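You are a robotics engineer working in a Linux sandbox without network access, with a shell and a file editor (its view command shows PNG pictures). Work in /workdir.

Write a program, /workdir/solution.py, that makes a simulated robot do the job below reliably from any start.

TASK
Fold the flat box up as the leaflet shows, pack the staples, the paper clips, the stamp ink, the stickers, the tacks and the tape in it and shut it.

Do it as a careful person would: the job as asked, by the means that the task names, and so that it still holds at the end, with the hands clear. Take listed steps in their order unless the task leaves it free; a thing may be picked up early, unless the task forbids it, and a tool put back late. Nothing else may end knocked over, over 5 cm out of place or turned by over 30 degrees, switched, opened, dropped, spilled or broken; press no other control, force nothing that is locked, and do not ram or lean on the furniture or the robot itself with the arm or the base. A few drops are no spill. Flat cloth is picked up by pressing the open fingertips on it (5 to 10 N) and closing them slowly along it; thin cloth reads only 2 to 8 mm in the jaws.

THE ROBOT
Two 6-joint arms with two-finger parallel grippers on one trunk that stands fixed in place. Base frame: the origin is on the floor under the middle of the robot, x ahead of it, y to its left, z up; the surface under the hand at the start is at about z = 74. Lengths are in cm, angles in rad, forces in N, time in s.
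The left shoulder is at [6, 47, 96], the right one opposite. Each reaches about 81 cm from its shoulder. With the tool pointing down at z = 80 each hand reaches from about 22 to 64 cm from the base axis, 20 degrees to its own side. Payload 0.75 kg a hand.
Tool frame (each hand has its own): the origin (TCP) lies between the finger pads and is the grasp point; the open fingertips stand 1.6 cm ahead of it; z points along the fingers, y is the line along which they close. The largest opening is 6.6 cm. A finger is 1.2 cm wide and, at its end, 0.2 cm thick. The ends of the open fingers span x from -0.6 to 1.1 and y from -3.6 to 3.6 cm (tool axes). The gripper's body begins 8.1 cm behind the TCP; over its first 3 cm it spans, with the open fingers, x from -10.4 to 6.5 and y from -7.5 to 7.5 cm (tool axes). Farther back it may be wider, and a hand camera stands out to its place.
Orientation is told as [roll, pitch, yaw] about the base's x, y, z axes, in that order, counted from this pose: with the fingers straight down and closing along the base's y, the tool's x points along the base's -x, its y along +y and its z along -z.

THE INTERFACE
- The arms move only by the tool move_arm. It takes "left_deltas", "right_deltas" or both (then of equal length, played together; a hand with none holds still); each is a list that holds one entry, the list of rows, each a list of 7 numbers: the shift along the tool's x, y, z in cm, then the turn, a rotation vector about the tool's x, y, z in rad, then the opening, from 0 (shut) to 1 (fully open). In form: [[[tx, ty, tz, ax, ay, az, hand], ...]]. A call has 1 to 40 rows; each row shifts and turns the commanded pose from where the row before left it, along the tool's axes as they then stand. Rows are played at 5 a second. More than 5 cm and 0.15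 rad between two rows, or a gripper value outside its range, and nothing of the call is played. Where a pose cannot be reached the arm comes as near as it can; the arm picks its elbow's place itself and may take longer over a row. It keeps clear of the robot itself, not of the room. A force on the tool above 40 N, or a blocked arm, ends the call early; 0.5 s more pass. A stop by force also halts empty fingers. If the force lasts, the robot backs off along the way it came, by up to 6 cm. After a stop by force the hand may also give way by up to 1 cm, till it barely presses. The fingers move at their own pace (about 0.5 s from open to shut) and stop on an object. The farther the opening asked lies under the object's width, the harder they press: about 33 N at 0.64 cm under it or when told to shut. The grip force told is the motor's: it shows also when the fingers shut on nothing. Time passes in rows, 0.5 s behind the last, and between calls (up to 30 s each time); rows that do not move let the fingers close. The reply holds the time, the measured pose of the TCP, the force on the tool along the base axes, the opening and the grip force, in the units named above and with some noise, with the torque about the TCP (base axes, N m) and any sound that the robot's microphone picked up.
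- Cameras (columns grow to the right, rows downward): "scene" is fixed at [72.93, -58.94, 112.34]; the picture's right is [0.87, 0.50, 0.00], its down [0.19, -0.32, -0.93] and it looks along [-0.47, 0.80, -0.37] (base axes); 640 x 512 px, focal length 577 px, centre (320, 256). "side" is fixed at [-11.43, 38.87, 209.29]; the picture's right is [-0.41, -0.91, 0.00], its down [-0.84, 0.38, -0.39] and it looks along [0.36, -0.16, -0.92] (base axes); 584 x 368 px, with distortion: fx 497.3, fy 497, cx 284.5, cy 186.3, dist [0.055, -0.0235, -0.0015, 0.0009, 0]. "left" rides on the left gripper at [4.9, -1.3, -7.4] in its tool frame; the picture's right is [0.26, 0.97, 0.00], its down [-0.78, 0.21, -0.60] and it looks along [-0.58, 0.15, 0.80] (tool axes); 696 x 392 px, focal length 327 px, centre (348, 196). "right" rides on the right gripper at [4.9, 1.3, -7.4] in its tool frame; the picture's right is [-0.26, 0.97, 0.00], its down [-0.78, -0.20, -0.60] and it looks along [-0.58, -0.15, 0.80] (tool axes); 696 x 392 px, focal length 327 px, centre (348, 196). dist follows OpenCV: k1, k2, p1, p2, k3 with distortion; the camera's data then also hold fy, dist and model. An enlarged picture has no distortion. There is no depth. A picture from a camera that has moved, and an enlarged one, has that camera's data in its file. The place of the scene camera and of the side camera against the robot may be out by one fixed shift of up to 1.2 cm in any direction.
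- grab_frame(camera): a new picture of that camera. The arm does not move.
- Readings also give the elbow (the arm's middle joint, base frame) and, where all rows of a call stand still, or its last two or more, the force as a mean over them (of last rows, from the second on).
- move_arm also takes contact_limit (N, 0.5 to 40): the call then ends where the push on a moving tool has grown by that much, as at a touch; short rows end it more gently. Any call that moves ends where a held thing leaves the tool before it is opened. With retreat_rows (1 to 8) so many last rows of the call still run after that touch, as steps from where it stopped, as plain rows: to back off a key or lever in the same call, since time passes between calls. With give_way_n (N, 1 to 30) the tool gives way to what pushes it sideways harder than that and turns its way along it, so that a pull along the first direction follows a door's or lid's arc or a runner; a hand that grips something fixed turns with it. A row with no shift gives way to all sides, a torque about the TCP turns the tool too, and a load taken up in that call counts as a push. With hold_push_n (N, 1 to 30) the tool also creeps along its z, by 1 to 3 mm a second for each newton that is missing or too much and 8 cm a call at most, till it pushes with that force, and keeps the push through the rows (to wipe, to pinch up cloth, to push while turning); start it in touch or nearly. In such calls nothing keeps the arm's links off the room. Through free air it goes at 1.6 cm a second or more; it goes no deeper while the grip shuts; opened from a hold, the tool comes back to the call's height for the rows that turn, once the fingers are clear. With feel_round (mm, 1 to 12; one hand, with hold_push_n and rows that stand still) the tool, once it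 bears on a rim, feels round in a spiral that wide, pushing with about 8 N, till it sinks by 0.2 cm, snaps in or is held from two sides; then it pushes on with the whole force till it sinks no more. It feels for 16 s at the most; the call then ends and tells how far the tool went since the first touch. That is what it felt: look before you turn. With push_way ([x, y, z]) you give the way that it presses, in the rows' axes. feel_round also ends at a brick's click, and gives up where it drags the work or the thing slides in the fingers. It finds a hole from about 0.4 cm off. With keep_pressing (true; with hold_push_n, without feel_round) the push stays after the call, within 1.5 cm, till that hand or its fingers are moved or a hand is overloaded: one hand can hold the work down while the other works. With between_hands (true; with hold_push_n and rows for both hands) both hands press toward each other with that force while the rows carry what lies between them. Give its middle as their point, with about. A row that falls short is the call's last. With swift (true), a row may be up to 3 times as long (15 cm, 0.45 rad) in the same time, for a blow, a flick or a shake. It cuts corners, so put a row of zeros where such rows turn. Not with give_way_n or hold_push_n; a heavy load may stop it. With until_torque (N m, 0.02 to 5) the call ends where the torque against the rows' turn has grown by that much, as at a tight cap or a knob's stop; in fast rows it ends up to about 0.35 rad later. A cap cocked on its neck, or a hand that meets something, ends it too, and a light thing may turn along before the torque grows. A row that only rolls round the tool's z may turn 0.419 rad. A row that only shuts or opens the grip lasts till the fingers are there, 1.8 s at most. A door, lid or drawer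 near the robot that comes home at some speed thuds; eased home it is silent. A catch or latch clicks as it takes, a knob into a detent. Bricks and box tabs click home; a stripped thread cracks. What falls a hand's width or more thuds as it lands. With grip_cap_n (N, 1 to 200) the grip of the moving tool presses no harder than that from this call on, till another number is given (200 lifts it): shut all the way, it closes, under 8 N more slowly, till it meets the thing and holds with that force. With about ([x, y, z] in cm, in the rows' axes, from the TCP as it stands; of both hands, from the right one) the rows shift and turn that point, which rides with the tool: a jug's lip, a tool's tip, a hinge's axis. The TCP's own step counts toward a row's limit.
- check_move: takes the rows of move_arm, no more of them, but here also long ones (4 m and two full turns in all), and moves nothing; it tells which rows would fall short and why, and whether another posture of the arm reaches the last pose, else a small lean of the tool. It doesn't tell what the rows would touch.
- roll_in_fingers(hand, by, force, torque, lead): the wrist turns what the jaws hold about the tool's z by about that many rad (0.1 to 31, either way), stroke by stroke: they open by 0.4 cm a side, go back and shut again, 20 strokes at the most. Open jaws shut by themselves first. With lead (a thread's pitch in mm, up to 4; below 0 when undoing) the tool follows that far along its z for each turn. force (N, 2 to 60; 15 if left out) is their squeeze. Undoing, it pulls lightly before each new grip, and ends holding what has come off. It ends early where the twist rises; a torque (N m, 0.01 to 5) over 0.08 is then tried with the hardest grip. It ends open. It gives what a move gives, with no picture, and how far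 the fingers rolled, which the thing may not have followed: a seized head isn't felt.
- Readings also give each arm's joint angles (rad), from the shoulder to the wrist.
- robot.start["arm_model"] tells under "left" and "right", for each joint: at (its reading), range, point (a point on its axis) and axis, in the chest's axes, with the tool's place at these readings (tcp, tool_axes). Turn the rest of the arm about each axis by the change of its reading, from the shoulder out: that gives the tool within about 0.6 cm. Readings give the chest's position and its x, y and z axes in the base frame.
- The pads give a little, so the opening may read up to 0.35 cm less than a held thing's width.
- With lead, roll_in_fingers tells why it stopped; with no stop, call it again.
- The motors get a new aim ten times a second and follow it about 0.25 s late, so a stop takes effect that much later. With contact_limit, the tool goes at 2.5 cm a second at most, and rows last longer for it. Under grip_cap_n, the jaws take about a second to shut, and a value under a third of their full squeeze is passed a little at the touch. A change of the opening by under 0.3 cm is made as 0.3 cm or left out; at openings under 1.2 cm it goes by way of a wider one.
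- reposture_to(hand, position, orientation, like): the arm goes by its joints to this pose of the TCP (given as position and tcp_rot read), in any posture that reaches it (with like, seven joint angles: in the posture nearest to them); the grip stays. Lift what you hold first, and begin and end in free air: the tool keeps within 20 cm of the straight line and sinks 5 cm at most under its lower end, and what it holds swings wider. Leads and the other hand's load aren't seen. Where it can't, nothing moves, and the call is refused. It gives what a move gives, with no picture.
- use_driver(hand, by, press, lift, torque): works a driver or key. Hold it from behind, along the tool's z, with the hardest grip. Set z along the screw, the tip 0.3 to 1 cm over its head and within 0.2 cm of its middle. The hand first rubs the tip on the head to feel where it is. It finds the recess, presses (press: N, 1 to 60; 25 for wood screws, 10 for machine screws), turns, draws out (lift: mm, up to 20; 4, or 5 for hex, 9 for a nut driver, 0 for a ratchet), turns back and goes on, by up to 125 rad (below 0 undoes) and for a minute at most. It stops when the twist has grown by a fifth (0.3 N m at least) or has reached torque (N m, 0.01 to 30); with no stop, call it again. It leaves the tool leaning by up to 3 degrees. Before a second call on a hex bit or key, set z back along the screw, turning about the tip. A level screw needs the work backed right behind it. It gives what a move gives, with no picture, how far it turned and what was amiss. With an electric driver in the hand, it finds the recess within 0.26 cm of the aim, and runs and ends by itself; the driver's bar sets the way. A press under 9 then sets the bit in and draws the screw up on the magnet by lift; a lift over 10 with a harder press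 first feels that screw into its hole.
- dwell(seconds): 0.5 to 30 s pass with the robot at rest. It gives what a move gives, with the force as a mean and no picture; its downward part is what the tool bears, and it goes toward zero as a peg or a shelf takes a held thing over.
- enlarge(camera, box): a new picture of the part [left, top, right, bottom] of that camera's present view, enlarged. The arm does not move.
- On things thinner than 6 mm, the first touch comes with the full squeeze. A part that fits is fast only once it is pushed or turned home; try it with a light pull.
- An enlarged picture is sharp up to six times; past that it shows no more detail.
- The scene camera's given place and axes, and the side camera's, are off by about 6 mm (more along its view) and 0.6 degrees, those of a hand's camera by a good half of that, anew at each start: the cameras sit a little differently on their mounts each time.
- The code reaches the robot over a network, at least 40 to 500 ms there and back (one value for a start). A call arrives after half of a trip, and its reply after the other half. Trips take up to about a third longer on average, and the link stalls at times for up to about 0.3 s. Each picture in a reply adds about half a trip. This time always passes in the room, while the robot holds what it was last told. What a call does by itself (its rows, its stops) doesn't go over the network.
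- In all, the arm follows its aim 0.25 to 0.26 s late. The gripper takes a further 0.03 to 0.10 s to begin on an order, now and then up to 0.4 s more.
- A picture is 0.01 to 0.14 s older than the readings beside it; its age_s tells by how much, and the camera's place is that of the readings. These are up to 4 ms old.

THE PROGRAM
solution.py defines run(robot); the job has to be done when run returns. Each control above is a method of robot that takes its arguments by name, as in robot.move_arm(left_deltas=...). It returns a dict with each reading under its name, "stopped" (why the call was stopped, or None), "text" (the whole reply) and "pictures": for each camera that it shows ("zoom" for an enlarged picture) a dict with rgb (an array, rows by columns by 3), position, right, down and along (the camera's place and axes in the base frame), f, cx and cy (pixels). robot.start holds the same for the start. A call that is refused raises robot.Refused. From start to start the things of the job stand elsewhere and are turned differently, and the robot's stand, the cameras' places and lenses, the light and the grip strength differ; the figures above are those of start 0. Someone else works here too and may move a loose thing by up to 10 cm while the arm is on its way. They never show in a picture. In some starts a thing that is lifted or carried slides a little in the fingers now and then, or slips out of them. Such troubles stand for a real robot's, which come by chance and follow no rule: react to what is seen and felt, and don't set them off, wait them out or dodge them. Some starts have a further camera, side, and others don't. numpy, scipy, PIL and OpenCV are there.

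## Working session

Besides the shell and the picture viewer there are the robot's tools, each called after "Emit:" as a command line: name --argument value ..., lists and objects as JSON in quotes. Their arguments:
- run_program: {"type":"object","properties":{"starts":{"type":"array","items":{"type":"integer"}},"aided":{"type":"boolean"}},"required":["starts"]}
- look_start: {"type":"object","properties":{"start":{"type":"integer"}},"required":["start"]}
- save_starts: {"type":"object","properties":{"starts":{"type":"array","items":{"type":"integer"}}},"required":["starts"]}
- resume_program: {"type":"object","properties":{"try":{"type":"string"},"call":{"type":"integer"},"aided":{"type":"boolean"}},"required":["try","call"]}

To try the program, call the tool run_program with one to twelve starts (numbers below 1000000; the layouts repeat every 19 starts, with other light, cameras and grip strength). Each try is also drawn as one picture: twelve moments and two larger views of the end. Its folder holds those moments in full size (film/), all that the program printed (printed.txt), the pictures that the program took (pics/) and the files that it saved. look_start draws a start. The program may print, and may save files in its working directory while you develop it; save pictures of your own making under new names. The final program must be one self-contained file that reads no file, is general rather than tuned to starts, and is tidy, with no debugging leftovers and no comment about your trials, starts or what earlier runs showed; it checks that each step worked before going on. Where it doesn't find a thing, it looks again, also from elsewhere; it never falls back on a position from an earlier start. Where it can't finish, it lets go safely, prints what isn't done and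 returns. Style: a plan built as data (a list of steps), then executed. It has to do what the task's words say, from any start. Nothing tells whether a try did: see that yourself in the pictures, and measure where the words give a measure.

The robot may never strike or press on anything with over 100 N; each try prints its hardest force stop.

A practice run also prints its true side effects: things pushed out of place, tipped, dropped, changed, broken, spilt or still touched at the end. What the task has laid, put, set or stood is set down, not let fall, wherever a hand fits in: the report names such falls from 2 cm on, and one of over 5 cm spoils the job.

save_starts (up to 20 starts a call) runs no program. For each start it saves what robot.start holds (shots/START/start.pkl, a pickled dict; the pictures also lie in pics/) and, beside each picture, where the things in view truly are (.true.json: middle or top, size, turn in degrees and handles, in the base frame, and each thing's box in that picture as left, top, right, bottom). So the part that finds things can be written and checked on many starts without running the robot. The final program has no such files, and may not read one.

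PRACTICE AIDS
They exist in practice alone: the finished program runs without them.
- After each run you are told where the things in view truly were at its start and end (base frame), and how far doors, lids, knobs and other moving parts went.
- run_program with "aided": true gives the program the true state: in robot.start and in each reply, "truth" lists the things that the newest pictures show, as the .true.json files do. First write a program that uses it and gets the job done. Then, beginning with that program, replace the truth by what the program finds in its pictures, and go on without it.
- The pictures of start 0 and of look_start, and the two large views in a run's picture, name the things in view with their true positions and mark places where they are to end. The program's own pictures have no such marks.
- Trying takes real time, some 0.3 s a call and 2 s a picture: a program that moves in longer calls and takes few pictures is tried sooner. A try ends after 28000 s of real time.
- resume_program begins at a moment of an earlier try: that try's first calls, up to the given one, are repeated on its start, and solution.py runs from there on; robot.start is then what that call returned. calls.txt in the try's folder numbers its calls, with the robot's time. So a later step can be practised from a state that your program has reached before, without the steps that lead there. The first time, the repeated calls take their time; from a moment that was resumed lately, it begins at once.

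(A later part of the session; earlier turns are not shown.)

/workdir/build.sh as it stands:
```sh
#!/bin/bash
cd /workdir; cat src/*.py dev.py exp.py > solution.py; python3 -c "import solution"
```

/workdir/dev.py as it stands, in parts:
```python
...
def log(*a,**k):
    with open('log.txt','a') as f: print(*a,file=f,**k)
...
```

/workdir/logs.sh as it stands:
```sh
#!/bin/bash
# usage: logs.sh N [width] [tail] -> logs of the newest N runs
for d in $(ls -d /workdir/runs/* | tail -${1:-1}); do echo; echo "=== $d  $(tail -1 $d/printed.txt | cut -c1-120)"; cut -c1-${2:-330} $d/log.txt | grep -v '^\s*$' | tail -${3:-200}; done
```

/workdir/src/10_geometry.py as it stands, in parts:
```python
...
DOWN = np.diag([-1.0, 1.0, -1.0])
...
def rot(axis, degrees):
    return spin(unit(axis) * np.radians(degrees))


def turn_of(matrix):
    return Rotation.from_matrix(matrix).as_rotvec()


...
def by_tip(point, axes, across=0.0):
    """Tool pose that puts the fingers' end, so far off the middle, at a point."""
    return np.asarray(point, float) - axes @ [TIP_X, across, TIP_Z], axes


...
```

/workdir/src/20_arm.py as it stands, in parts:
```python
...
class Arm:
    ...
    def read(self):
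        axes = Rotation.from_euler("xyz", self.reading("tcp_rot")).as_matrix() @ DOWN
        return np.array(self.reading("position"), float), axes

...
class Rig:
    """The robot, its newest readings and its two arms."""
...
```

```bash
cd /workdir && ./logs.sh 4 300
```

```text
=== /workdir/runs/099_start11  
 @0 
#0 find flat box/0 misfits [0.75 0.6  0.37 0.29 0.51 0.72 0.28 0.58 0.42 0.57 0.26 0.53] [121, 134, 194, 127, 110, 168, 161, 202, 192, 188, 140, 108]
#34 find flat box/1 42.5,23.5,-3 gauge [-0.23 -0.13  0.21] -0.2  @34 
#34 find leaflet and/0 42.5,23.5,-3 tray 0.73 41.0 -14.0 153
#44 find leaflet and/1 42.5,23.5,-3 leaflet [59.8 33.7] yaw -3.7 lean 30 true [60.3 33.6] -93.0 true [ 40.2 -15. ] -25.0  @44 
#44 feel how high/0 42.5,23.5,-3 touch before [ 0.29  0.02 -0.21 -0.04  0.02 -0.02]
after [ 0.19 -0.09 -0.13  0.03  0.04  0.01] moved [-0.01 -0.04  0.07 -0.05] mount [-0.25 -0.07 -0.21] [ 0.13 -0.12 -0.63] misfit 0.49 0.49
#94 feel how high/1 42.5,23.4,-3 gauge [-0.44 -0.37  0.28] -0.0  @94 ..
#99 right side/0 42.5,23.7,-3 RS=0(0) 
  slide [42.55 23.65 -3.36] -> [41.25 39.    0.  ] margin 0.5 -> 2.5
..
#111 right side/0 41.8,35.8,-2 RS=0(0) | dz 0.2 o=6.6 F=9 a=0 h=-0.1 | shut o=5.4 F=7 a=0 h=-0.3 | tilt 50 o=5.1 F=32 a=50 h=-0.5
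...
#131 right side/1 40.4,35.8,-2 RS=23(24) | dz 0.2 o=6.4 F=10 a=23 h=-0.5 | shut o=5.8 F=9 a=25 h=-0.2 | tilt 102 o=3.7 F=15 a=94 h=-1.1
..
#148 right side/2 37.3,35.9,-4 RS=49(51) | dz 0.1 o=6.5 F=12 a=51 h=-0.2 | over 154 o=1.6 F=21 a=150 h=-0.7 | held o=1.3 F=20 a=157 h=-0.8 | back o=5.2 F=15 a=91 h=-0.8
..
#163 right side/3 36.3,36.2,-5 RS=88(91)  @163 
#163 right lid wing/0 36.3,36.2,-5 RW=0  @163 
#163 left side/0 36.3,36.2,-5 LS=0(0) 
  slide [36.25 36.18 -5.3 ] -> [42.75 37.   -2.  ] margin -2.3 -> 4.1
..
#176 left side/0 42.7,37.0,-2 err=0.3,0.0,0.1 LS=0(0) | dz -0.1 o=6.5 F=36 a=0 h=0.3 | shut o=5.5 F=24 a=0 h=0.3 | tilt 51 o=5.2 F=30 a=54 h=0.4
...
#194 left side/1 42.7,37.0,-2 LS=27(27) | dz -0.0 o=6.4 F=27 a=27 h=0.1 | shut o=6.1 F=22 a=27 h=0.3 | tilt 101 o=3.5 F=15 a=101 h=0.3
.
#207 left side/2 44.3,37.0,-1 LS=53(55) | dz -0.1 o=6.5 F=37 a=55 h=0.4 | over 154 o=1.6 F=32 a=149 h=0.5 | held o=1.3 F=29 a=156 h=0.5 | back o=5.2 F=14 a=90 h=0.2
..
#224 left side/3 45.0,36.8,-1 LS=86(90)  @224 .
#226 left front ear/0 45.1,36.8,-1 err=0.3,0.1,-0.2 LFE=-36(-36) .
#236 left front ear/1 44.1,37.5,2 err=0.3,0.2,-0.0 LFE=80(86)  @236 ..
#240 left back ear/0 44.1,37.4,2 err=0.3,0.1,-0.0 LBE=-30(-30) ..
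#252 left back ear/1 43.2,36.1,-4 err=0.3,0.1,-0.2 LBE=80(85)  @252 ..
#256 right back ear/0 43.2,36.1,-4 err=0.3,0.1,-0.2 RBE=-35(-35) ..
#268 right back ear/1 43.3,35.1,0 err=0.3,0.3,0.1 RBE=81(85)  @268 .
#270 right front ear/0 43.3,35.2,0 err=0.2,0.3,-0.1 RFE=-29(-29) .
#280 right front ear/1 43.4,35.9,-4 RFE=81(85)  @280 ..
#284 inner wall/0 43.4,36.1,-5 err=0.3,0.2,0.2 IW=0(0) | dz 0.0 o=6.5 F=18 a=0 h=0.2 | shut o=6.1 F=17 a=0 h=0.2 | tilt 58 o=5.5 F=27 a=44 h=0.0
...
#303 inner wall/1 42.8,37.3,-5 IW=22(20)  @303 

=== /workdir/runs/099_start14  
 @0 
#0 find flat box/0 misfits [0.55 0.44 0.33 0.43 0.56 0.3  0.38 0.35 0.57 0.37 0.4  0.27] [88, 75, 77, 121, 100, 90, 150, 127, 104, 104, 100, 102]
#34 find flat box/1 28.9,28.5,-19 gauge [ 0.73 -0.35 -0.18] -1.2  @34 
#34 find leaflet and/0 28.9,28.5,-19 tray 0.68 38.0 -9.0 42
#44 find leaflet and/1 28.9,28.5,-19 leaflet [49.9 35. ] yaw -6.0 lean 30 true [49.9 34.7] -95.0 true [38.2 -9.5] 43.0  @44 
#44 feel how high/0 28.9,28.5,-19 touch before [0.36 0.37 0.39 0.32 0.16]
after [ 0.07 -0.01  0.12  0.03 -0.08] moved [ 0.01 -0.07  0.32  0.  ] mount [-0.1  -0.06 -0.35] [-0.08  0.16 -0.03] misfit 0.41 0.48
#81 feel how high/1 28.9,28.5,-19 gauge [ 0.53 -0.22  0.14] -1.5  @81 ..
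#86 right side/0 29.1,28.3,-19 RS=0(0) | dz 0.1 o=6.5 F=16 a=0 h=-0.2 | shut o=6.0 F=15 a=0 h=-0.2 | tilt 55 o=5.3 F=27 a=52 h=-0.5
...[0.98 0.30][0.98 0.30][0.98 0.28]
#111 right side/1 27.9,28.6,-19 RS=25(26) | dz 0.1 o=6.5 F=12 a=26 h=-0.2 | shut o=4.2 F=8 a=30 h=0.1 | tilt 87 o=3.9 F=28 a=86 h=-0.3
...[0.97 0.20]
#134 right side/2 25.9,29.0,-18 RS=44(47) | dz 0.1 o=6.6 F=12 a=47 h=-0.0 | over 154 o=1.6 F=30 a=149 h=-0.2 | held o=1.2 F=22 a=156 h=-0.2 | back o=5.3 F=8 a=91 h=-0.2
..
#151 right side/3 25.5,29.4,-18 RS=88(91)  @151 
#151 right lid wing/0 25.5,29.4,-18 RW=0(0) | dz 0.1 o=5.7 F=16 a=0 h=-0.1 | shut o=5.4 F=14 a=0 h=-0.2 | tilt 58 o=4.7 F=31 a=56 h=0.1
...
#168 right lid wing/1 24.2,29.8,-17 err=0.2,-0.3,0.7 RW=26(28) | dz 0.1 o=6.5 F=17 a=28 h=-0.1 | shut o=5.7 F=9 a=29 h=0.3 | tilt 115 o=2.8 F=7 a=113 h=-0.0
..
#183 right lid wing/2 22.5,30.0,-12 RW=60(63) | dz 0.0 o=6.6 F=17 a=63 h=0.0 | over 164 o=1.7 F=11 a=164 h=-0.1 | held o=1.7 F=12 a=164 h=-0.1 | back o=5.0 F=15 a=97 h=-0.2
..
#200 right lid wing/3 21.9,29.9,-11 err=0.2,-0.3,0.4 RW=93(97)  @200 ..
#204 left side/0 22.0,30.0,-11 err=0.2,-0.3,0.5 LS=0(0) 
  slide [ 22.01  30.   -11.08] -> [ 38.75  49.   -11.  ] margin -5.4 -> 0.5
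.
#216 left side/0 39.1,49.2,-11 LS=0(0) <<#222 left hand out of reach, : row 2 (row 2: the arm would meet the robot's body; short by 0.3 cm and 0.0 rad)>> 
  !! TROUBLE the left hand was stopped on its way
..
#231 left side/1 39.0,49.0,-11 LS=0 <<#237 left hand out of reach, : row 2 (row 2: the arm would meet the robot's body; short by 0.4 cm and 0.0 rad)>> 
  !! TROUBLE the left hand was stopped on its way
...
#248 left side/2 39.0,49.0,-11 LS=0 | dz 0.5 o=6.6 F=-1 a=0 h=0.2 ..
#263 left side/3 38.9,49.0,-11 LS=0(0) | dz 0.7 o=6.6 F=-1 a=0 h=0.1 ..
#278 left side/4 39.0,49.0,-11 LS=0(0) | dz 0.7 o=6.6 F=-1 a=0 h=0.1 ..
#291 left side/5 39.0,49.0,-11 LS=0(0) <<#296 left hand out of reach, : row 3 (row 3: the arm would meet the robot's body; short by 0.4 cm and 0.0 rad)>> 
  !! TROUBLE the left hand was stopped on its way
<<#297 left hand out of reach, : row 1 (row 1: the arm would meet the robot's body; short by 1.4 cm and 0.017 rad)>> ..
#303 left side/6 39.0,49.0,-11 LS=1(0) <<#305 left hand out of reach, : row 3 (row 3: the arm would meet the robot's body; short by 1.3 cm and 0.0 rad)>> 
  !! TROUBLE the left hand was stopped on its way
<<#306 left hand out of reach, : row 1 (row 1: the arm would meet the robot's body; short by 1.4 cm and 0.017 rad)>> ..
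#312 left side/7 38.8,49.0,-11 LS=0(0) <<#314 left hand out of reach, : row 3 (row 3: the arm would meet the robot's body; short by 1.3 cm and 0.0 rad)>> 
  !! TROUBLE the left hand was stopped on its way
<<#315 left hand out of reach, : row 1 (row 1: the arm would meet the robot's body; short by 1.3 cm and 0.017 rad)>> ..
#321 left side/8 38.9,49.0,-11 LS=0(0) <<#323 left hand out of reach, : row 3 (row 3: the arm would meet the robot's body; short by 1.4 cm and 0.0 rad)>> 
  !! TROUBLE the left hand was stopped on its way
<<#324 left hand out of reach, : row 1 (row 1: the arm would meet the robot's body; short by 1.4 cm and 0.017 rad)>> ..
#330 left side/9 38.8,49.1,-11 LS=0(0) 
FAILED raise the left side the left hand was stopped on its way
t 570.7

=== /workdir/runs/099_start2  
 @0 
#0 find flat box/0 misfits [0.54 0.7  0.71 0.63 0.58 0.5  0.35 0.3  0.63 0.39 0.46 0.4 ] [108, 93, 114, 98, 173, 153, 161, 206, 136, 186, 104, 96]
#34 find flat box/1 42.5,17.0,-10 gauge [-0.37  0.12 -0.4 ] 0.5  @34 
#34 find leaflet and/0 42.5,17.0,-10 tray 0.71 44.0 -23.0 60
#44 find leaflet and/1 42.5,17.0,-10 leaflet [64.6 20.7] yaw 7.1 lean 30 true [64.6 21.2] -84.0 true [ 44.5 -23.6] 60.0  @44 
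#44 feel how high/0 42.5,17.0,-10 touch before [0.38 0.3  0.08 0.21 0.35 0.17]
after [ 0.1  -0.01 -0.09  0.06  0.16  0.01] moved [-0.09 -0.07  0.28 -0.2 ] mount [0.04 0.19 0.04] [-0.05 -0.03  0.2 ] misfit 0.49 0.56
#94 feel how high/1 42.4,16.9,-10 gauge [-0.96 -0.06 -0.12] -0.1  @94 ..
#100 right side/0 43.0,17.1,-10 err=0.5,0.2,0.1 RS=0(0) 
  slide [ 42.97  17.11 -10.23] -> [42.75 35.   -3.  ] margin -inf -> 3.4
..
#112 right side/0 42.5,30.8,-14 err=0.4,0.3,-0.0 RS=0(0) | dz 0.1 o=6.5 F=18 a=0 h=-0.3 | shut o=6.3 F=17 a=0 h=-0.5 | tilt 58 o=5.5 F=31 a=57 h=-0.8
[0.40 1.07][0.19 2.33][0.22 1.03]<<#132 heard: thud>> [0.05 3.02][0.97 0.53][0.97 0.17]
#137 right side/1 45.1,16.1,36 err=0.5,0.2,0.5 RS=27(29) | dz -0.0 o=6.6 F=20 a=29 h=-0.8 | shut o=6.1 F=20 a=29 h=-0.5 | tilt 104 o=3.5 F=21 a=105 h=-0.5
..
#154 right side/2 43.4,15.1,35 err=0.7,0.2,0.6 RS=54(55) | dz 0.0 o=6.6 F=20 a=55 h=-0.5 | over 154 o=1.8 F=25 a=151 h=-0.4 | held o=1.4 F=24 a=158 h=-0.4 | back o=5.2 F=16 a=91 h=-0.4
..
#170 right side/3 43.0,14.9,34 err=0.6,0.0,0.1 RS=89(91)  @170 
#170 right lid wing/0 43.0,14.9,34 err=0.6,0.0,0.1 RW=0(1)  @170 
#170 left side/0 43.0,14.9,34 err=0.6,0.0,0.1 LS=0 | dz 0.1 o=6.6 F=26 a=0 h=0.5 | shut o=5.8 F=25 a=0 h=0.5 | tilt 53 o=5.0 F=28 a=51 h=0.1
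..[0.86 0.17]
#189 left side/1 43.6,15.5,34 err=0.5,0.0,0.3 LS=27(25) | dz 0.0 o=6.6 F=22 a=24 h=0.5 | shut o=6.5 F=23 a=24 h=0.5 | tilt 108 o=3.5 F=20 a=107 h=0.5
..
#206 left side/2 45.8,16.9,36 err=0.7,0.2,0.4 LS=56(59) | dz -0.0 o=6.6 F=26 a=59 h=0.8 <<#212 stopped in row 13 (left hand): the held thing left the tool>> | over 154 o=1.9 F=25 a=141 h=0.8 STOP | held o=1.7 F=23 a=147 h=0.8 STOP | back o=5.4 F=3 a=86 h=0.2 STOP
..
#222 left side/3 46.6,17.5,37 err=0.8,0.1,0.3 LS=83(86) | dz 0.0 o=6.6 F=19 a=86 h=0.6 | over 159 o=3.2 F=21 a=148 h=0.6 | held o=3.1 F=17 a=155 h=0.6 | back o=6.2 F=10 a=96 h=0.5
.
#234 left side/4 46.8,18.1,38 err=0.7,0.2,0.3 LS=88(91)  @234 .
#236 left front ear/0 46.8,18.1,38 err=0.7,0.2,0.2 LFE=-20(-22) 
  slide [46.75 18.12 37.52] -> [43.5 23.  30. ] margin -inf -> 4.0
..
#249 left front ear/0 43.8,23.1,29 err=0.8,0.1,0.3 LFE=-21(-22) .
#259 left front ear/1 43.5,23.7,32 err=0.6,0.1,-0.1 LFE=83(86)  @259 .
#261 left back ear/0 43.5,23.8,32 err=0.5,0.1,0.2 LBE=-21(-22) ...
#275 left back ear/1 43.5,22.5,28 err=0.5,0.1,0.6 LBE=81(86)  @275 ..
#279 right back ear/0 43.5,22.5,27 err=0.6,0.1,0.2 RBE=-36(-36) ..
#291 right back ear/1 45.4,21.9,35 err=0.5,0.1,0.2 RBE=79(82)  @291 ..
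#295 right front ear/0 45.5,21.9,35 err=0.6,0.2,0.3 RFE=-27(-29) 
  slide [45.49 21.92 35.16] -> [43.75 38.    2.  ] margin -inf -> 2.8
..
#308 right front ear/0 44.0,37.9,2 err=0.5,0.2,0.3 RFE=-27(-29) .
#318 right front ear/1 44.3,38.3,-1 err=0.4,0.0,0.4 RFE=82(87)  @318 ..
#322 inner wall/0 44.3,38.4,-1 err=0.5,0.2,0.2 IW=0(-0) | dz 0.1 o=6.6 F=19 a=0 h=0.2 | shut o=6.0 F=19 a=0 h=0.2 | tilt 57 o=5.4 F=29 a=43 h=-0.0
...
#338 inner wall/1 44.0,40.0,-0 err=0.4,0.1,0.1 IW=20(19)  @338 

=== /workdir/runs/099_start6  
 @0 
#0 find flat box/0 misfits [0.49 0.36 0.73 0.7  1.08 0.64 0.31 0.58 0.89 0.73 0.41 0.47] [108, 118, 132, 72, 98, 143, 157, 126, 132, 159, 171, 165]
#34 find flat box/1 36.9,30.5,19 gauge [ 0.61 -0.48  0.05] -0.4  @34 
#34 find leaflet and/0 36.9,30.5,19 tray 0.71 47.0 -7.0 174
#44 find leaflet and/1 36.9,30.5,19 leaflet [56.  29.8] yaw 3.0 lean 28 true [56.  29.1] -85.0 true [47.1 -6.9] 178.0  @44 
#44 feel how high/0 36.9,30.5,19 touch before [0.29 0.19 0.29 0.26 0.18 0.18]
after [ 0.08 -0.03  0.02  0.03 -0.03 -0.01] moved [-0.05 -0.04  0.18 -0.1 ] mount [-0.38  0.39  0.22] [ 0.01  0.34 -0.25] misfit 0.6 0.62
#91 feel how high/1 36.9,30.5,19 gauge [ 0.46 -0.32  0.23] -0.2  @91 .
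#95 right side/0 36.7,30.4,18 RS=0(0) | dz 0.0 o=6.5 F=18 a=0 h=0.2 | shut o=6.3 F=18 a=0 h=0.0 | tilt None o=4.1 F=23 a=5 h=-0.1
..
#112 right side/1 36.2,30.5,18 RS=3(5) | dz 0.1 o=6.5 F=16 a=5 h=-0.0 | shut o=5.8 F=16 a=5 h=0.0 | tilt 53 o=5.0 F=28 a=56 h=-0.7
..
#126 right side/2 35.3,30.2,18 RS=26(28) | dz 0.0 o=6.5 F=22 a=27 h=-0.1 | shut o=6.3 F=23 a=27 h=0.1 | tilt 107 o=3.6 F=15 a=106 h=-0.1
..
#143 right side/3 31.9,29.5,17 RS=56(59) | dz 0.0 o=6.6 F=17 a=59 h=-0.0 <<#152 stopped in row 17 (left hand): the held thing left the tool>> | over 154 o=1.8 F=15 a=140 h=-0.6 STOP | held o=1.7 F=19 a=141 h=-0.9 STOP | back o=5.3 F=10 a=83 h=-1.3 STOP
..
#162 right side/4 29.8,29.2,15 RS=80(83) | dz 0.0 o=6.5 F=20 a=83 h=0.2 | over 159 o=2.9 F=22 a=144 h=-0.6 | held o=2.9 F=16 a=148 h=-0.6 | back o=6.1 F=17 a=88 h=-0.6
.
#175 right side/5 28.7,29.2,14 RS=85(88)  @175 
#175 right lid wing/0 28.7,29.2,14 RW=0(0)  @175 
#175 left side/0 28.7,29.2,14 LS=0(0) 
  slide [28.69 29.17 13.53] -> [42. 44. -2.] margin -5.4 -> 3.4
.
#186 left side/0 42.0,44.3,-2 LS=0(0) | dz -0.1 o=6.5 F=31 a=0 h=0.0 | shut o=5.5 F=20 a=0 h=0.2 | tilt 51 o=5.2 F=31 a=54 h=0.3
[0.26 1.25]..
#203 left side/1 37.5,64.1,45 LS=21(22) | dz -0.1 o=6.5 F=32 a=23 h=0.0 | shut o=5.6 F=22 a=23 h=0.3 | tilt 90 o=3.8 F=24 a=91 h=0.3
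[0.16 3.13][0.10 1.91][0.07 2.99][0.02 3.93][0.05 3.14][0.02 3.62]
  !! TROUBLE the box is not seen clearly
[0.06 1.90][0.18 0.47][0.19 0.42]<<#235 heard: thud>> [0.25 2.56][0.35 0.76][0.38 0.51]
  !! TROUBLE the box is not seen clearly
[0.64 0.69][0.44 0.41][0.40 0.76][0.41 0.48][0.30 0.56][0.25 0.77]
  !! TROUBLE the box is not seen clearly
[0.61 0.52][0.38 0.62][0.39 0.82][0.37 0.54][0.31 0.55][0.32 0.63]
  !! TROUBLE the box is not seen clearly
[0.59 0.66][0.39 1.91][0.41 0.52][0.26 0.59][0.36 0.34][0.32 0.61]
  !! TROUBLE the box is not seen clearly
[0.62 1.22][0.40 0.51][0.42 0.73][0.28 0.90][0.34 0.52][0.35 0.58]
  !! TROUBLE the box is not seen clearly
[0.57 0.90][0.48 0.56][0.39 0.49][0.37 0.51][0.33 0.55][0.29 0.56]
  !! TROUBLE the box is not seen clearly
[0.64 0.57][0.48 0.54][0.38 0.44][0.39 0.46][0.37 0.51][0.39 0.50]
  !! TROUBLE the box is not seen clearly
FAILED raise the left side the box is not seen clearly
t 700.6
```

```bash
cd /workdir && ls runs/099_start2/pics | tr '\n' ' '; echo; sed -n 110,134p runs/099_start2/calls.txt | cut -c1-200; ls runs/099_start2/film; cat ed.py; ls tmp | tr '\n' ' '
```

```text
000_left.json 000_left.png 000_right.json 000_right.png 000_scene.json 000_scene.png 000_side.json 000_side.png 003_left.json 003_left.png 007_right.json 007_right.png 008_scene.json 008_scene.png 012_left.json 012_left.png 014_left.json 014_left.png 017_left.json 017_left.png 020_left.json 020_left.png 022_left.json 022_left.png 025_left.json 025_left.png 029_right.json 029_right.png 031_right.json 031_right.png 034_right.json 034_right.png 036_right.json 036_right.png 039_right.json 039_right.png 041_right.json 041_right.png 045_left.json 045_left.png 048_left.json 048_left.png 050_left.json 050_left.png 054_right.json 054_right.png 120_left.json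 120_left.png 122_left.json 122_left.png 134_left.json 134_left.png 136_left.json 136_left.png 154_left.json 154_left.png 156_left.json 156_left.png 158_left.json 158_left.png 161_left.json 161_left.png 163_left.json 163_left.png 165_left.json 165_left.png 182_left.json 182_left.png 184_left.json 184_left.png 200_left.json 200_left.png 202_left.json 202_left.png 219_left.json 219_left.png 221_left.json 221_left.png 223_left.json 223_left.png 240_left.json 240_left.png 242_left.json 242_left.png 258_left.json 258_left.png 260_left.json 260_left.png 273_left.json 273_left.png 275_left.json 275_left.png 287_left.json 287_left.png 289_left.json 289_left.png 300_left.json 300_left.png 302_left.json 302_left.png 313_left.json 313_left.png 315_left.json 315_left.png 317_left.json 317_left.png 320_left.json 320_left.png 322_left.json 322_left.png 333_left.json 333_left.png 335_left.json 335_left.png 337_left.json 337_left.png 339_left.json 339_left.png 350_left.json 350_left.png 353_left.json 353_left.png 363_left.json 363_left.png 366_left.json 366_left.png 368_left.json 368_left.png 380_left.json 380_left.png 382_left.json 382_left.png 385_left.json 385_left.png 
110 173.4 s grab_frame
111 175.3 s move_arm
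112 175.5 s grab_frame
113 177.9 s move_arm
114 179.1 s move_arm
115 180.0 s move_arm
116 180.8 s move_arm
117 181.8 s move_arm
118 183.1 s move_arm
119 183.9 s move_arm
120 189.6 s move_arm
121 193.3 s move_arm
122 196.4 s dwell
123 198.2 s move_arm
124 199.6 s move_arm
125 201.0 s move_arm
126 203.4 s move_arm
127 203.6 s grab_frame
128 206.0 s move_arm
129 206.2 s grab_frame
130 209.8 s move_arm
131 209.9 s grab_frame
132 213.3 s move_arm
133 213.5 s grab_frame
134 216.6 s move_arm
00_0s.png
01_22s.png
02_67s.png
03_91s.png
04_114s.png
05_144s.png
06_200s.png
07_257s.png
08_323s.png
09_401s.png
10_555s.png
11_618s.png
import sys,re
def sub(f,a,b,n=1):
    p='/workdir/'+(f if '.' in f else __import__('glob').glob(f'/workdir/src/{f}*')[0].replace('/workdir/','')); s=open(p).read()
    assert s.count(a)>=1,(f,a,'missing'); assert n==0 or s.count(a)==n,(f,a,s.count(a))
    open(p,'w').write(s.replace(a,b))
def between(f,a,b,new):
    p='/workdir/'+(f if '.' in f else __import__('glob').glob(f'/workdir/src/{f}*')[0].replace('/workdir/','')); s=open(p).read()
    assert s.count(a)==1,(f,a,s.count(a)); i=s.index(a); j=s.index(b,i+len(a)) if b else len(s)
    open(p,'w').write(s[:i]+new+s[j:])
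a.png b.png bench.py cal11.pkl calfit.py col.py dry.py e1.py edge.py fitk.py lay.py lf.py old_folding.py ov.py sheet.py sheet_left.png sheet_right.png sheet_scene.png sheet_side.png sim.py sv.py t1.py t2.py t3.py t4.py t5.py 
```

```bash
cd /workdir && python3 -c "
from PIL import Image
fs=['runs/099_start2/film/06_200s.png','runs/099_start2/pics/154_left.png','runs/099_start2/pics/156_left.png','runs/099_start2/pics/158_left.png']
ims=[Image.open(f).convert('RGB').resize((600,400)) for f in fs]
o=Image.new('RGB',(1200,800))
for i,m in enumerate(ims): o.paste(m,(i%2*600,i//2*400))
o.save('tmp/a.png')"
```

```text
(no output)
```

View /workdir/tmp/a.png

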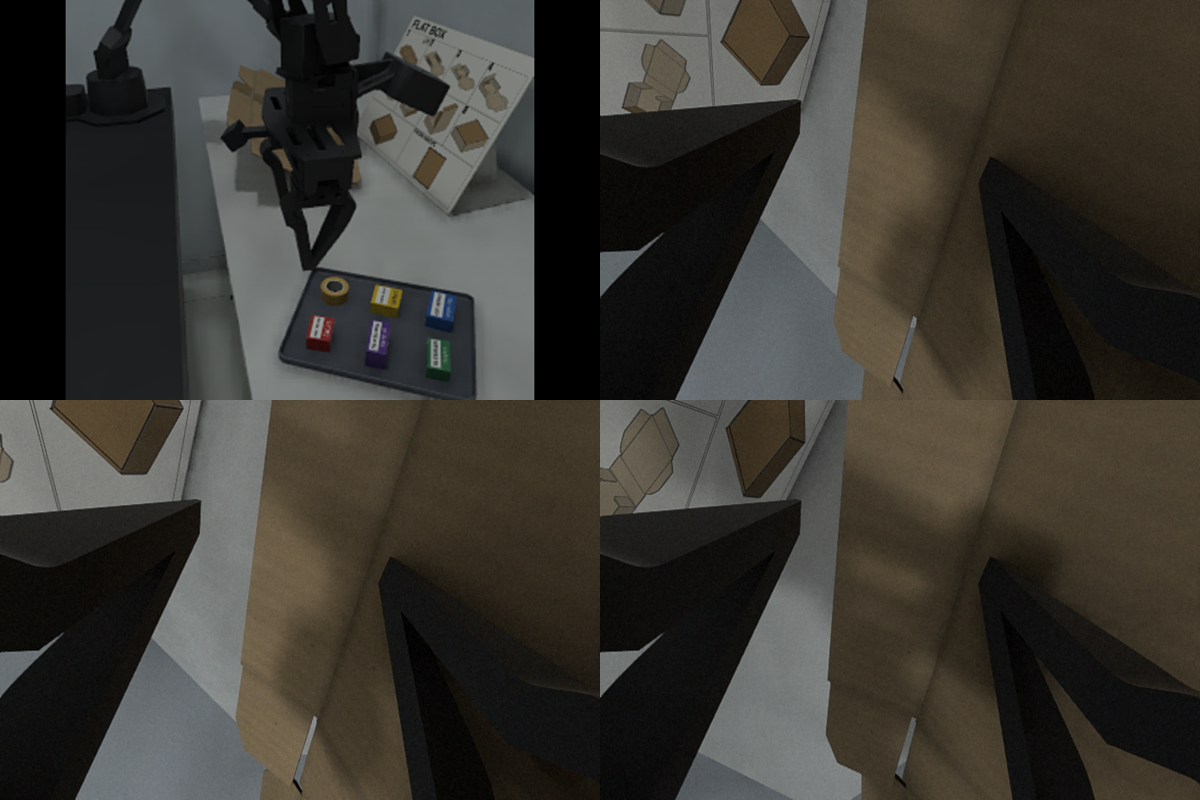

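```bash
cd /workdir && cat > exp.py <<'EOF'
def run(robot):
    rig=Rig(robot); L=rig.left
    def probe(y,z,yaw,lean=0,op=1.0):
        axes=rot(Y,lean)@rot(Z,yaw)@DOWN
        p0,a0=L.read(); p,_=by_tip((36,y,z),axes)
        rows=[[*map(float,a0.T@(np.r_[p[:2],100]-p0)),*map(float,turn_of(a0.T@axes)),op],[*map(float,axes.T@(p-np.r_[p[:2],100])),0,0,0,op]]+[[*map(float,axes.T@(-0.5*X)),0,0,0,op]]*38
        t=robot.check_move(left_deltas=[rows])['text']
        m=[(int(a),b,float(c)) for a,b,c in re.findall(r"row (\d+): ([^;]*); short by ([\d.]+)",t)]
        m=[x for x in m if x[0]>2]
        if not m: log(y,z,yaw,lean,t[:300].replace('\n',' / ')); return
        log(y,z,yaw,lean,op,'x=',36-0.5*(m[0][0]-2)+m[0][2],m[0][1][-22:])
    for y,z in ((47,74.3),(47,78),(47,82),(30,74.3),(15,74.3),(15,78),(62,74.3)):
        for yaw in (0,45,90,135,-45,-90): probe(y,z,yaw)
    for lean in (10,20,30,-10): probe(47,74.3,90,lean); probe(30,74.3,90,lean)
    probe(47,74.3,90,0,0); probe(47,74.3,90,0,0.5)
EOF
./build.sh
```

```text
(no output)
```

Emit:
run_program --starts '[14]' --aided true

```text
start 14: the program ran to its end; ended at 13 s after 52 calls; force stops 0; side effects: none; picture: runs/100_start14/film.png
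truly, at the start (base frame, cm): flat box middle [28.2, 28.9, 74.1], turned -18.0 degrees; staples middle [40.4, -17.6, 75.3], turned 46.0 degrees; flat box inside top [28.3, 29.1, 74.3], turned -18.0 degrees; paper clips middle [46.8, -11.6, 75.4], turned 39.0 degrees; stamp ink middle [35.1, -11.8, 75.7], turned 45.0 degrees; stickers middle [41.5, -5.9, 75.3], turned 41.0 degrees; tacks middle [29.8, -6.1, 75.4], turned 48.0 degrees; tape middle [36.2, -0.1, 75.3], turned 40.0 degrees; flat box right side middle [40.4, 25.0, 74.1], turned to 0.0 degrees (shut 90.0, open 0.0); flat box right front ear middle [36.9, 14.3, 74.1], turned to -0.0 degrees (shut 90.0, open 0.0); flat box front wall middle [24.7, 18.1, 74.1], turned to -0.0 degrees (shut 90.0, open 0.0); flat box wall top middle [23.8, 15.3, 74.1], turned to -0.0 degrees (shut 90.0, open 0.0); flat box inner wall middle [22.9, 12.5, 74.1], turned to -0.0 degrees (shut 90.0, open 0.0); flat box right back ear middle [43.9, 35.7, 74.1], turned to 0.0 degrees (shut 90.0, open 0.0); flat box leaflet middle [58.7, 34.9, 87.3], turned -95.0 degrees; flat box back wall middle [31.7, 39.7, 74.1], turned to -0.0 degrees (shut 90.0, open 0.0)
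truly, at the end (base frame, cm): flat box middle [28.2, 28.9, 74.1], turned -18.0 degrees; staples middle [40.4, -17.6, 75.3], turned 46.0 degrees; flat box inside top [28.3, 29.1, 74.3], turned -18.0 degrees; paper clips middle [46.8, -11.6, 75.4], turned 39.0 degrees; stamp ink middle [35.1, -11.8, 75.7], turned 45.0 degrees; stickers middle [41.5, -5.9, 75.3], turned 41.0 degrees; tacks middle [29.8, -6.1, 75.4], turned 48.0 degrees; tape middle [36.2, -0.1, 75.3], turned 40.0 degrees; flat box right side middle [40.4, 25.0, 74.1], turned to 0.0 degrees (shut 90.0, open 0.0); flat box right front ear middle [36.9, 14.3, 74.1], turned to -0.0 degrees (shut 90.0, open 0.0); flat box front wall middle [24.7, 18.1, 74.1], turned to -0.0 degrees (shut 90.0, open 0.0); flat box wall top middle [23.8, 15.3, 74.1], turned to -0.0 degrees (shut 90.0, open 0.0); flat box inner wall middle [22.9, 12.5, 74.1], turned to -0.0 degrees (shut 90.0, open 0.0); flat box right back ear middle [43.9, 35.7, 74.1], turned to 0.0 degrees (shut 90.0, open 0.0); flat box leaflet middle [58.7, 34.9, 87.3], turned -95.0 degrees; flat box back wall middle [31.7, 39.7, 74.1], turned to -0.0 degrees (shut 90.0, open 0.0)
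truly, parts that move: flat box right side turns from 90 (shut) to 0 (open) degrees: 0 at the start, 0 to 0 on the way, 0 at the end; flat box right front ear turns from 90 (shut) to 0 (open) degrees: -0 at the start, -0 to -0 on the way, -0 at the end; flat box front wall turns from 90 (shut) to 0 (open) degrees: -0 at the start, -0 to -0 on the way, -0 at the end; flat box wall top turns from 90 (shut) to 0 (open) degrees: -0 at the start, -0 to -0 on the way, -0 at the end; flat box inner wall turns from 90 (shut) to 0 (open) degrees: -0 at the start, -0 to -0 on the way, -0 at the end; flat box right back ear turns from 90 (shut) to 0 (open) degrees: 0 at the start, 0 to 0 on the way, 0 at the end; flat box back wall turns from 90 (shut) to 0 (open) degrees: -0 at the start, -0 to -0 on the way, -0 at the end
```

```bash
cd /workdir && ./logs.sh 1 330
```

```text
=== /workdir/runs/100_start14  
47 74.3 0 0 1.0 x= 22.9  meet the robot's body
47 74.3 45 0 1.0 x= 23.4  meet the robot's body
47 74.3 90 0 1.0 x= 24.9  meet the robot's body
47 74.3 135 0 1.0 x= 25.2  meet the robot's body
47 74.3 -45 0 1.0 x= 23.4  meet the robot's body
47 74.3 -90 0 1.0 x= 24.9  meet the robot's body
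47 78 0 0 1.0 x= 22.3  meet the robot's body
47 78 45 0 1.0 x= 22.5  meet the robot's body
47 78 90 0 1.0 x= 24.2  meet the robot's body
47 78 135 0 1.0 x= 24.1  meet the robot's body
47 78 -45 0 1.0 x= 22.5  meet the robot's body
47 78 -90 0 1.0 x= 23.9  meet the robot's body
47 82 0 0 1.0 x= 19.6  meet the robot's body
47 82 45 0 1.0 x= 22.1  meet the robot's body
47 82 90 0 1.0 x= 22.4  meet the robot's body
47 82 135 0 1.0 x= 22.2  meet the robot's body
47 82 -45 0 1.0 x= 21.8  meet the robot's body
47 82 -90 0 1.0 x= 22.4  meet the robot's body
30 74.3 0 0 1.0 x= 22.7  meet the robot's body
30 74.3 45 0 1.0 x= 23.3  meet the robot's body
30 74.3 90 0 1.0 x= 24.9  meet the robot's body
30 74.3 135 0 1.0 x= 23.7  meet the robot's body
30 74.3 -45 0 1.0 x= 23.2  meet the robot's body
30 74.3 -90 0 1.0 x= 24.8  meet the robot's body
15 74.3 0 0 1.0 x= 22.6  meet the robot's body
15 74.3 45 0 1.0 x= 23.1  meet the robot's body
15 74.3 90 0 1.0 x= 23.8  meet the robot's body
15 74.3 135 0 left hand would fall short: row 1, 2, 3, 4, 5, 6, 7, 8, 9, 10, 11, 12, 13, 14, 15, 16, 17, 18, 19, 20, 21, 22, 23, 24, 25, 26, 27, 28, 29, 30, 31, 32, 33, 34, 35, 36, 37, 38, 39, 40 (row 1: joint 6 at its end (1 is at the shoulder); short by 0.4 cm and 0.105 rad; no clear posture reaches the last po
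15 74.3 -45 0 1.0 x= 23.1  meet the robot's body
15 74.3 -90 0 1.0 x= 23.5  meet the robot's body
15 78 0 0 1.0 x= 18.9  meet the robot's body
15 78 45 0 1.0 x= 22.3  meet the robot's body
15 78 90 0 1.0 x= 23.0  meet the robot's body
15 78 135 0 left hand would fall short: row 1, 2, 3, 4, 5, 6, 7, 8, 9, 10, 11, 12, 13, 14, 15, 16, 17, 18, 19, 20, 21, 22, 23, 24, 25, 26, 27, 28, 29, 30, 31, 32, 33, 34, 35, 36, 37, 38, 39, 40 (row 1: joint 6 at its end (1 is at the shoulder); short by 0.4 cm and 0.105 rad; no clear posture reaches the last po
15 78 -45 0 1.0 x= 22.2  meet the robot's body
15 78 -90 0 1.0 x= 23.0  meet the robot's body
62 74.3 0 0 1.0 x= 22.8  meet the robot's body
62 74.3 45 0 1.0 x= 20.5  meet the robot's body
62 74.3 90 0 1.0 x= 24.5  meet the robot's body
62 74.3 135 0 1.0 x= 24.0  meet the robot's body
62 74.3 -45 0 1.0 x= 23.4  meet the robot's body
62 74.3 -90 0 1.0 x= 24.9  meet the robot's body
47 74.3 90 10 1.0 x= 22.4  meet the robot's body
30 74.3 90 10 1.0 x= 22.1  meet the robot's body
47 74.3 90 20 1.0 x= 21.0  meet the robot's body
30 74.3 90 20 1.0 x= 21.0  meet the robot's body
47 74.3 90 30 1.0 x= 20.1  meet the robot's body
30 74.3 90 30 1.0 x= 20.1  meet the robot's body
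47 74.3 90 -10 1.0 x= 26.6  meet the robot's body
30 74.3 90 -10 1.0 x= 26.5  meet the robot's body
47 74.3 90 0 0 x= 24.9  meet the robot's body
47 74.3 90 0 0.5 x= 24.9  meet the robot's body
```

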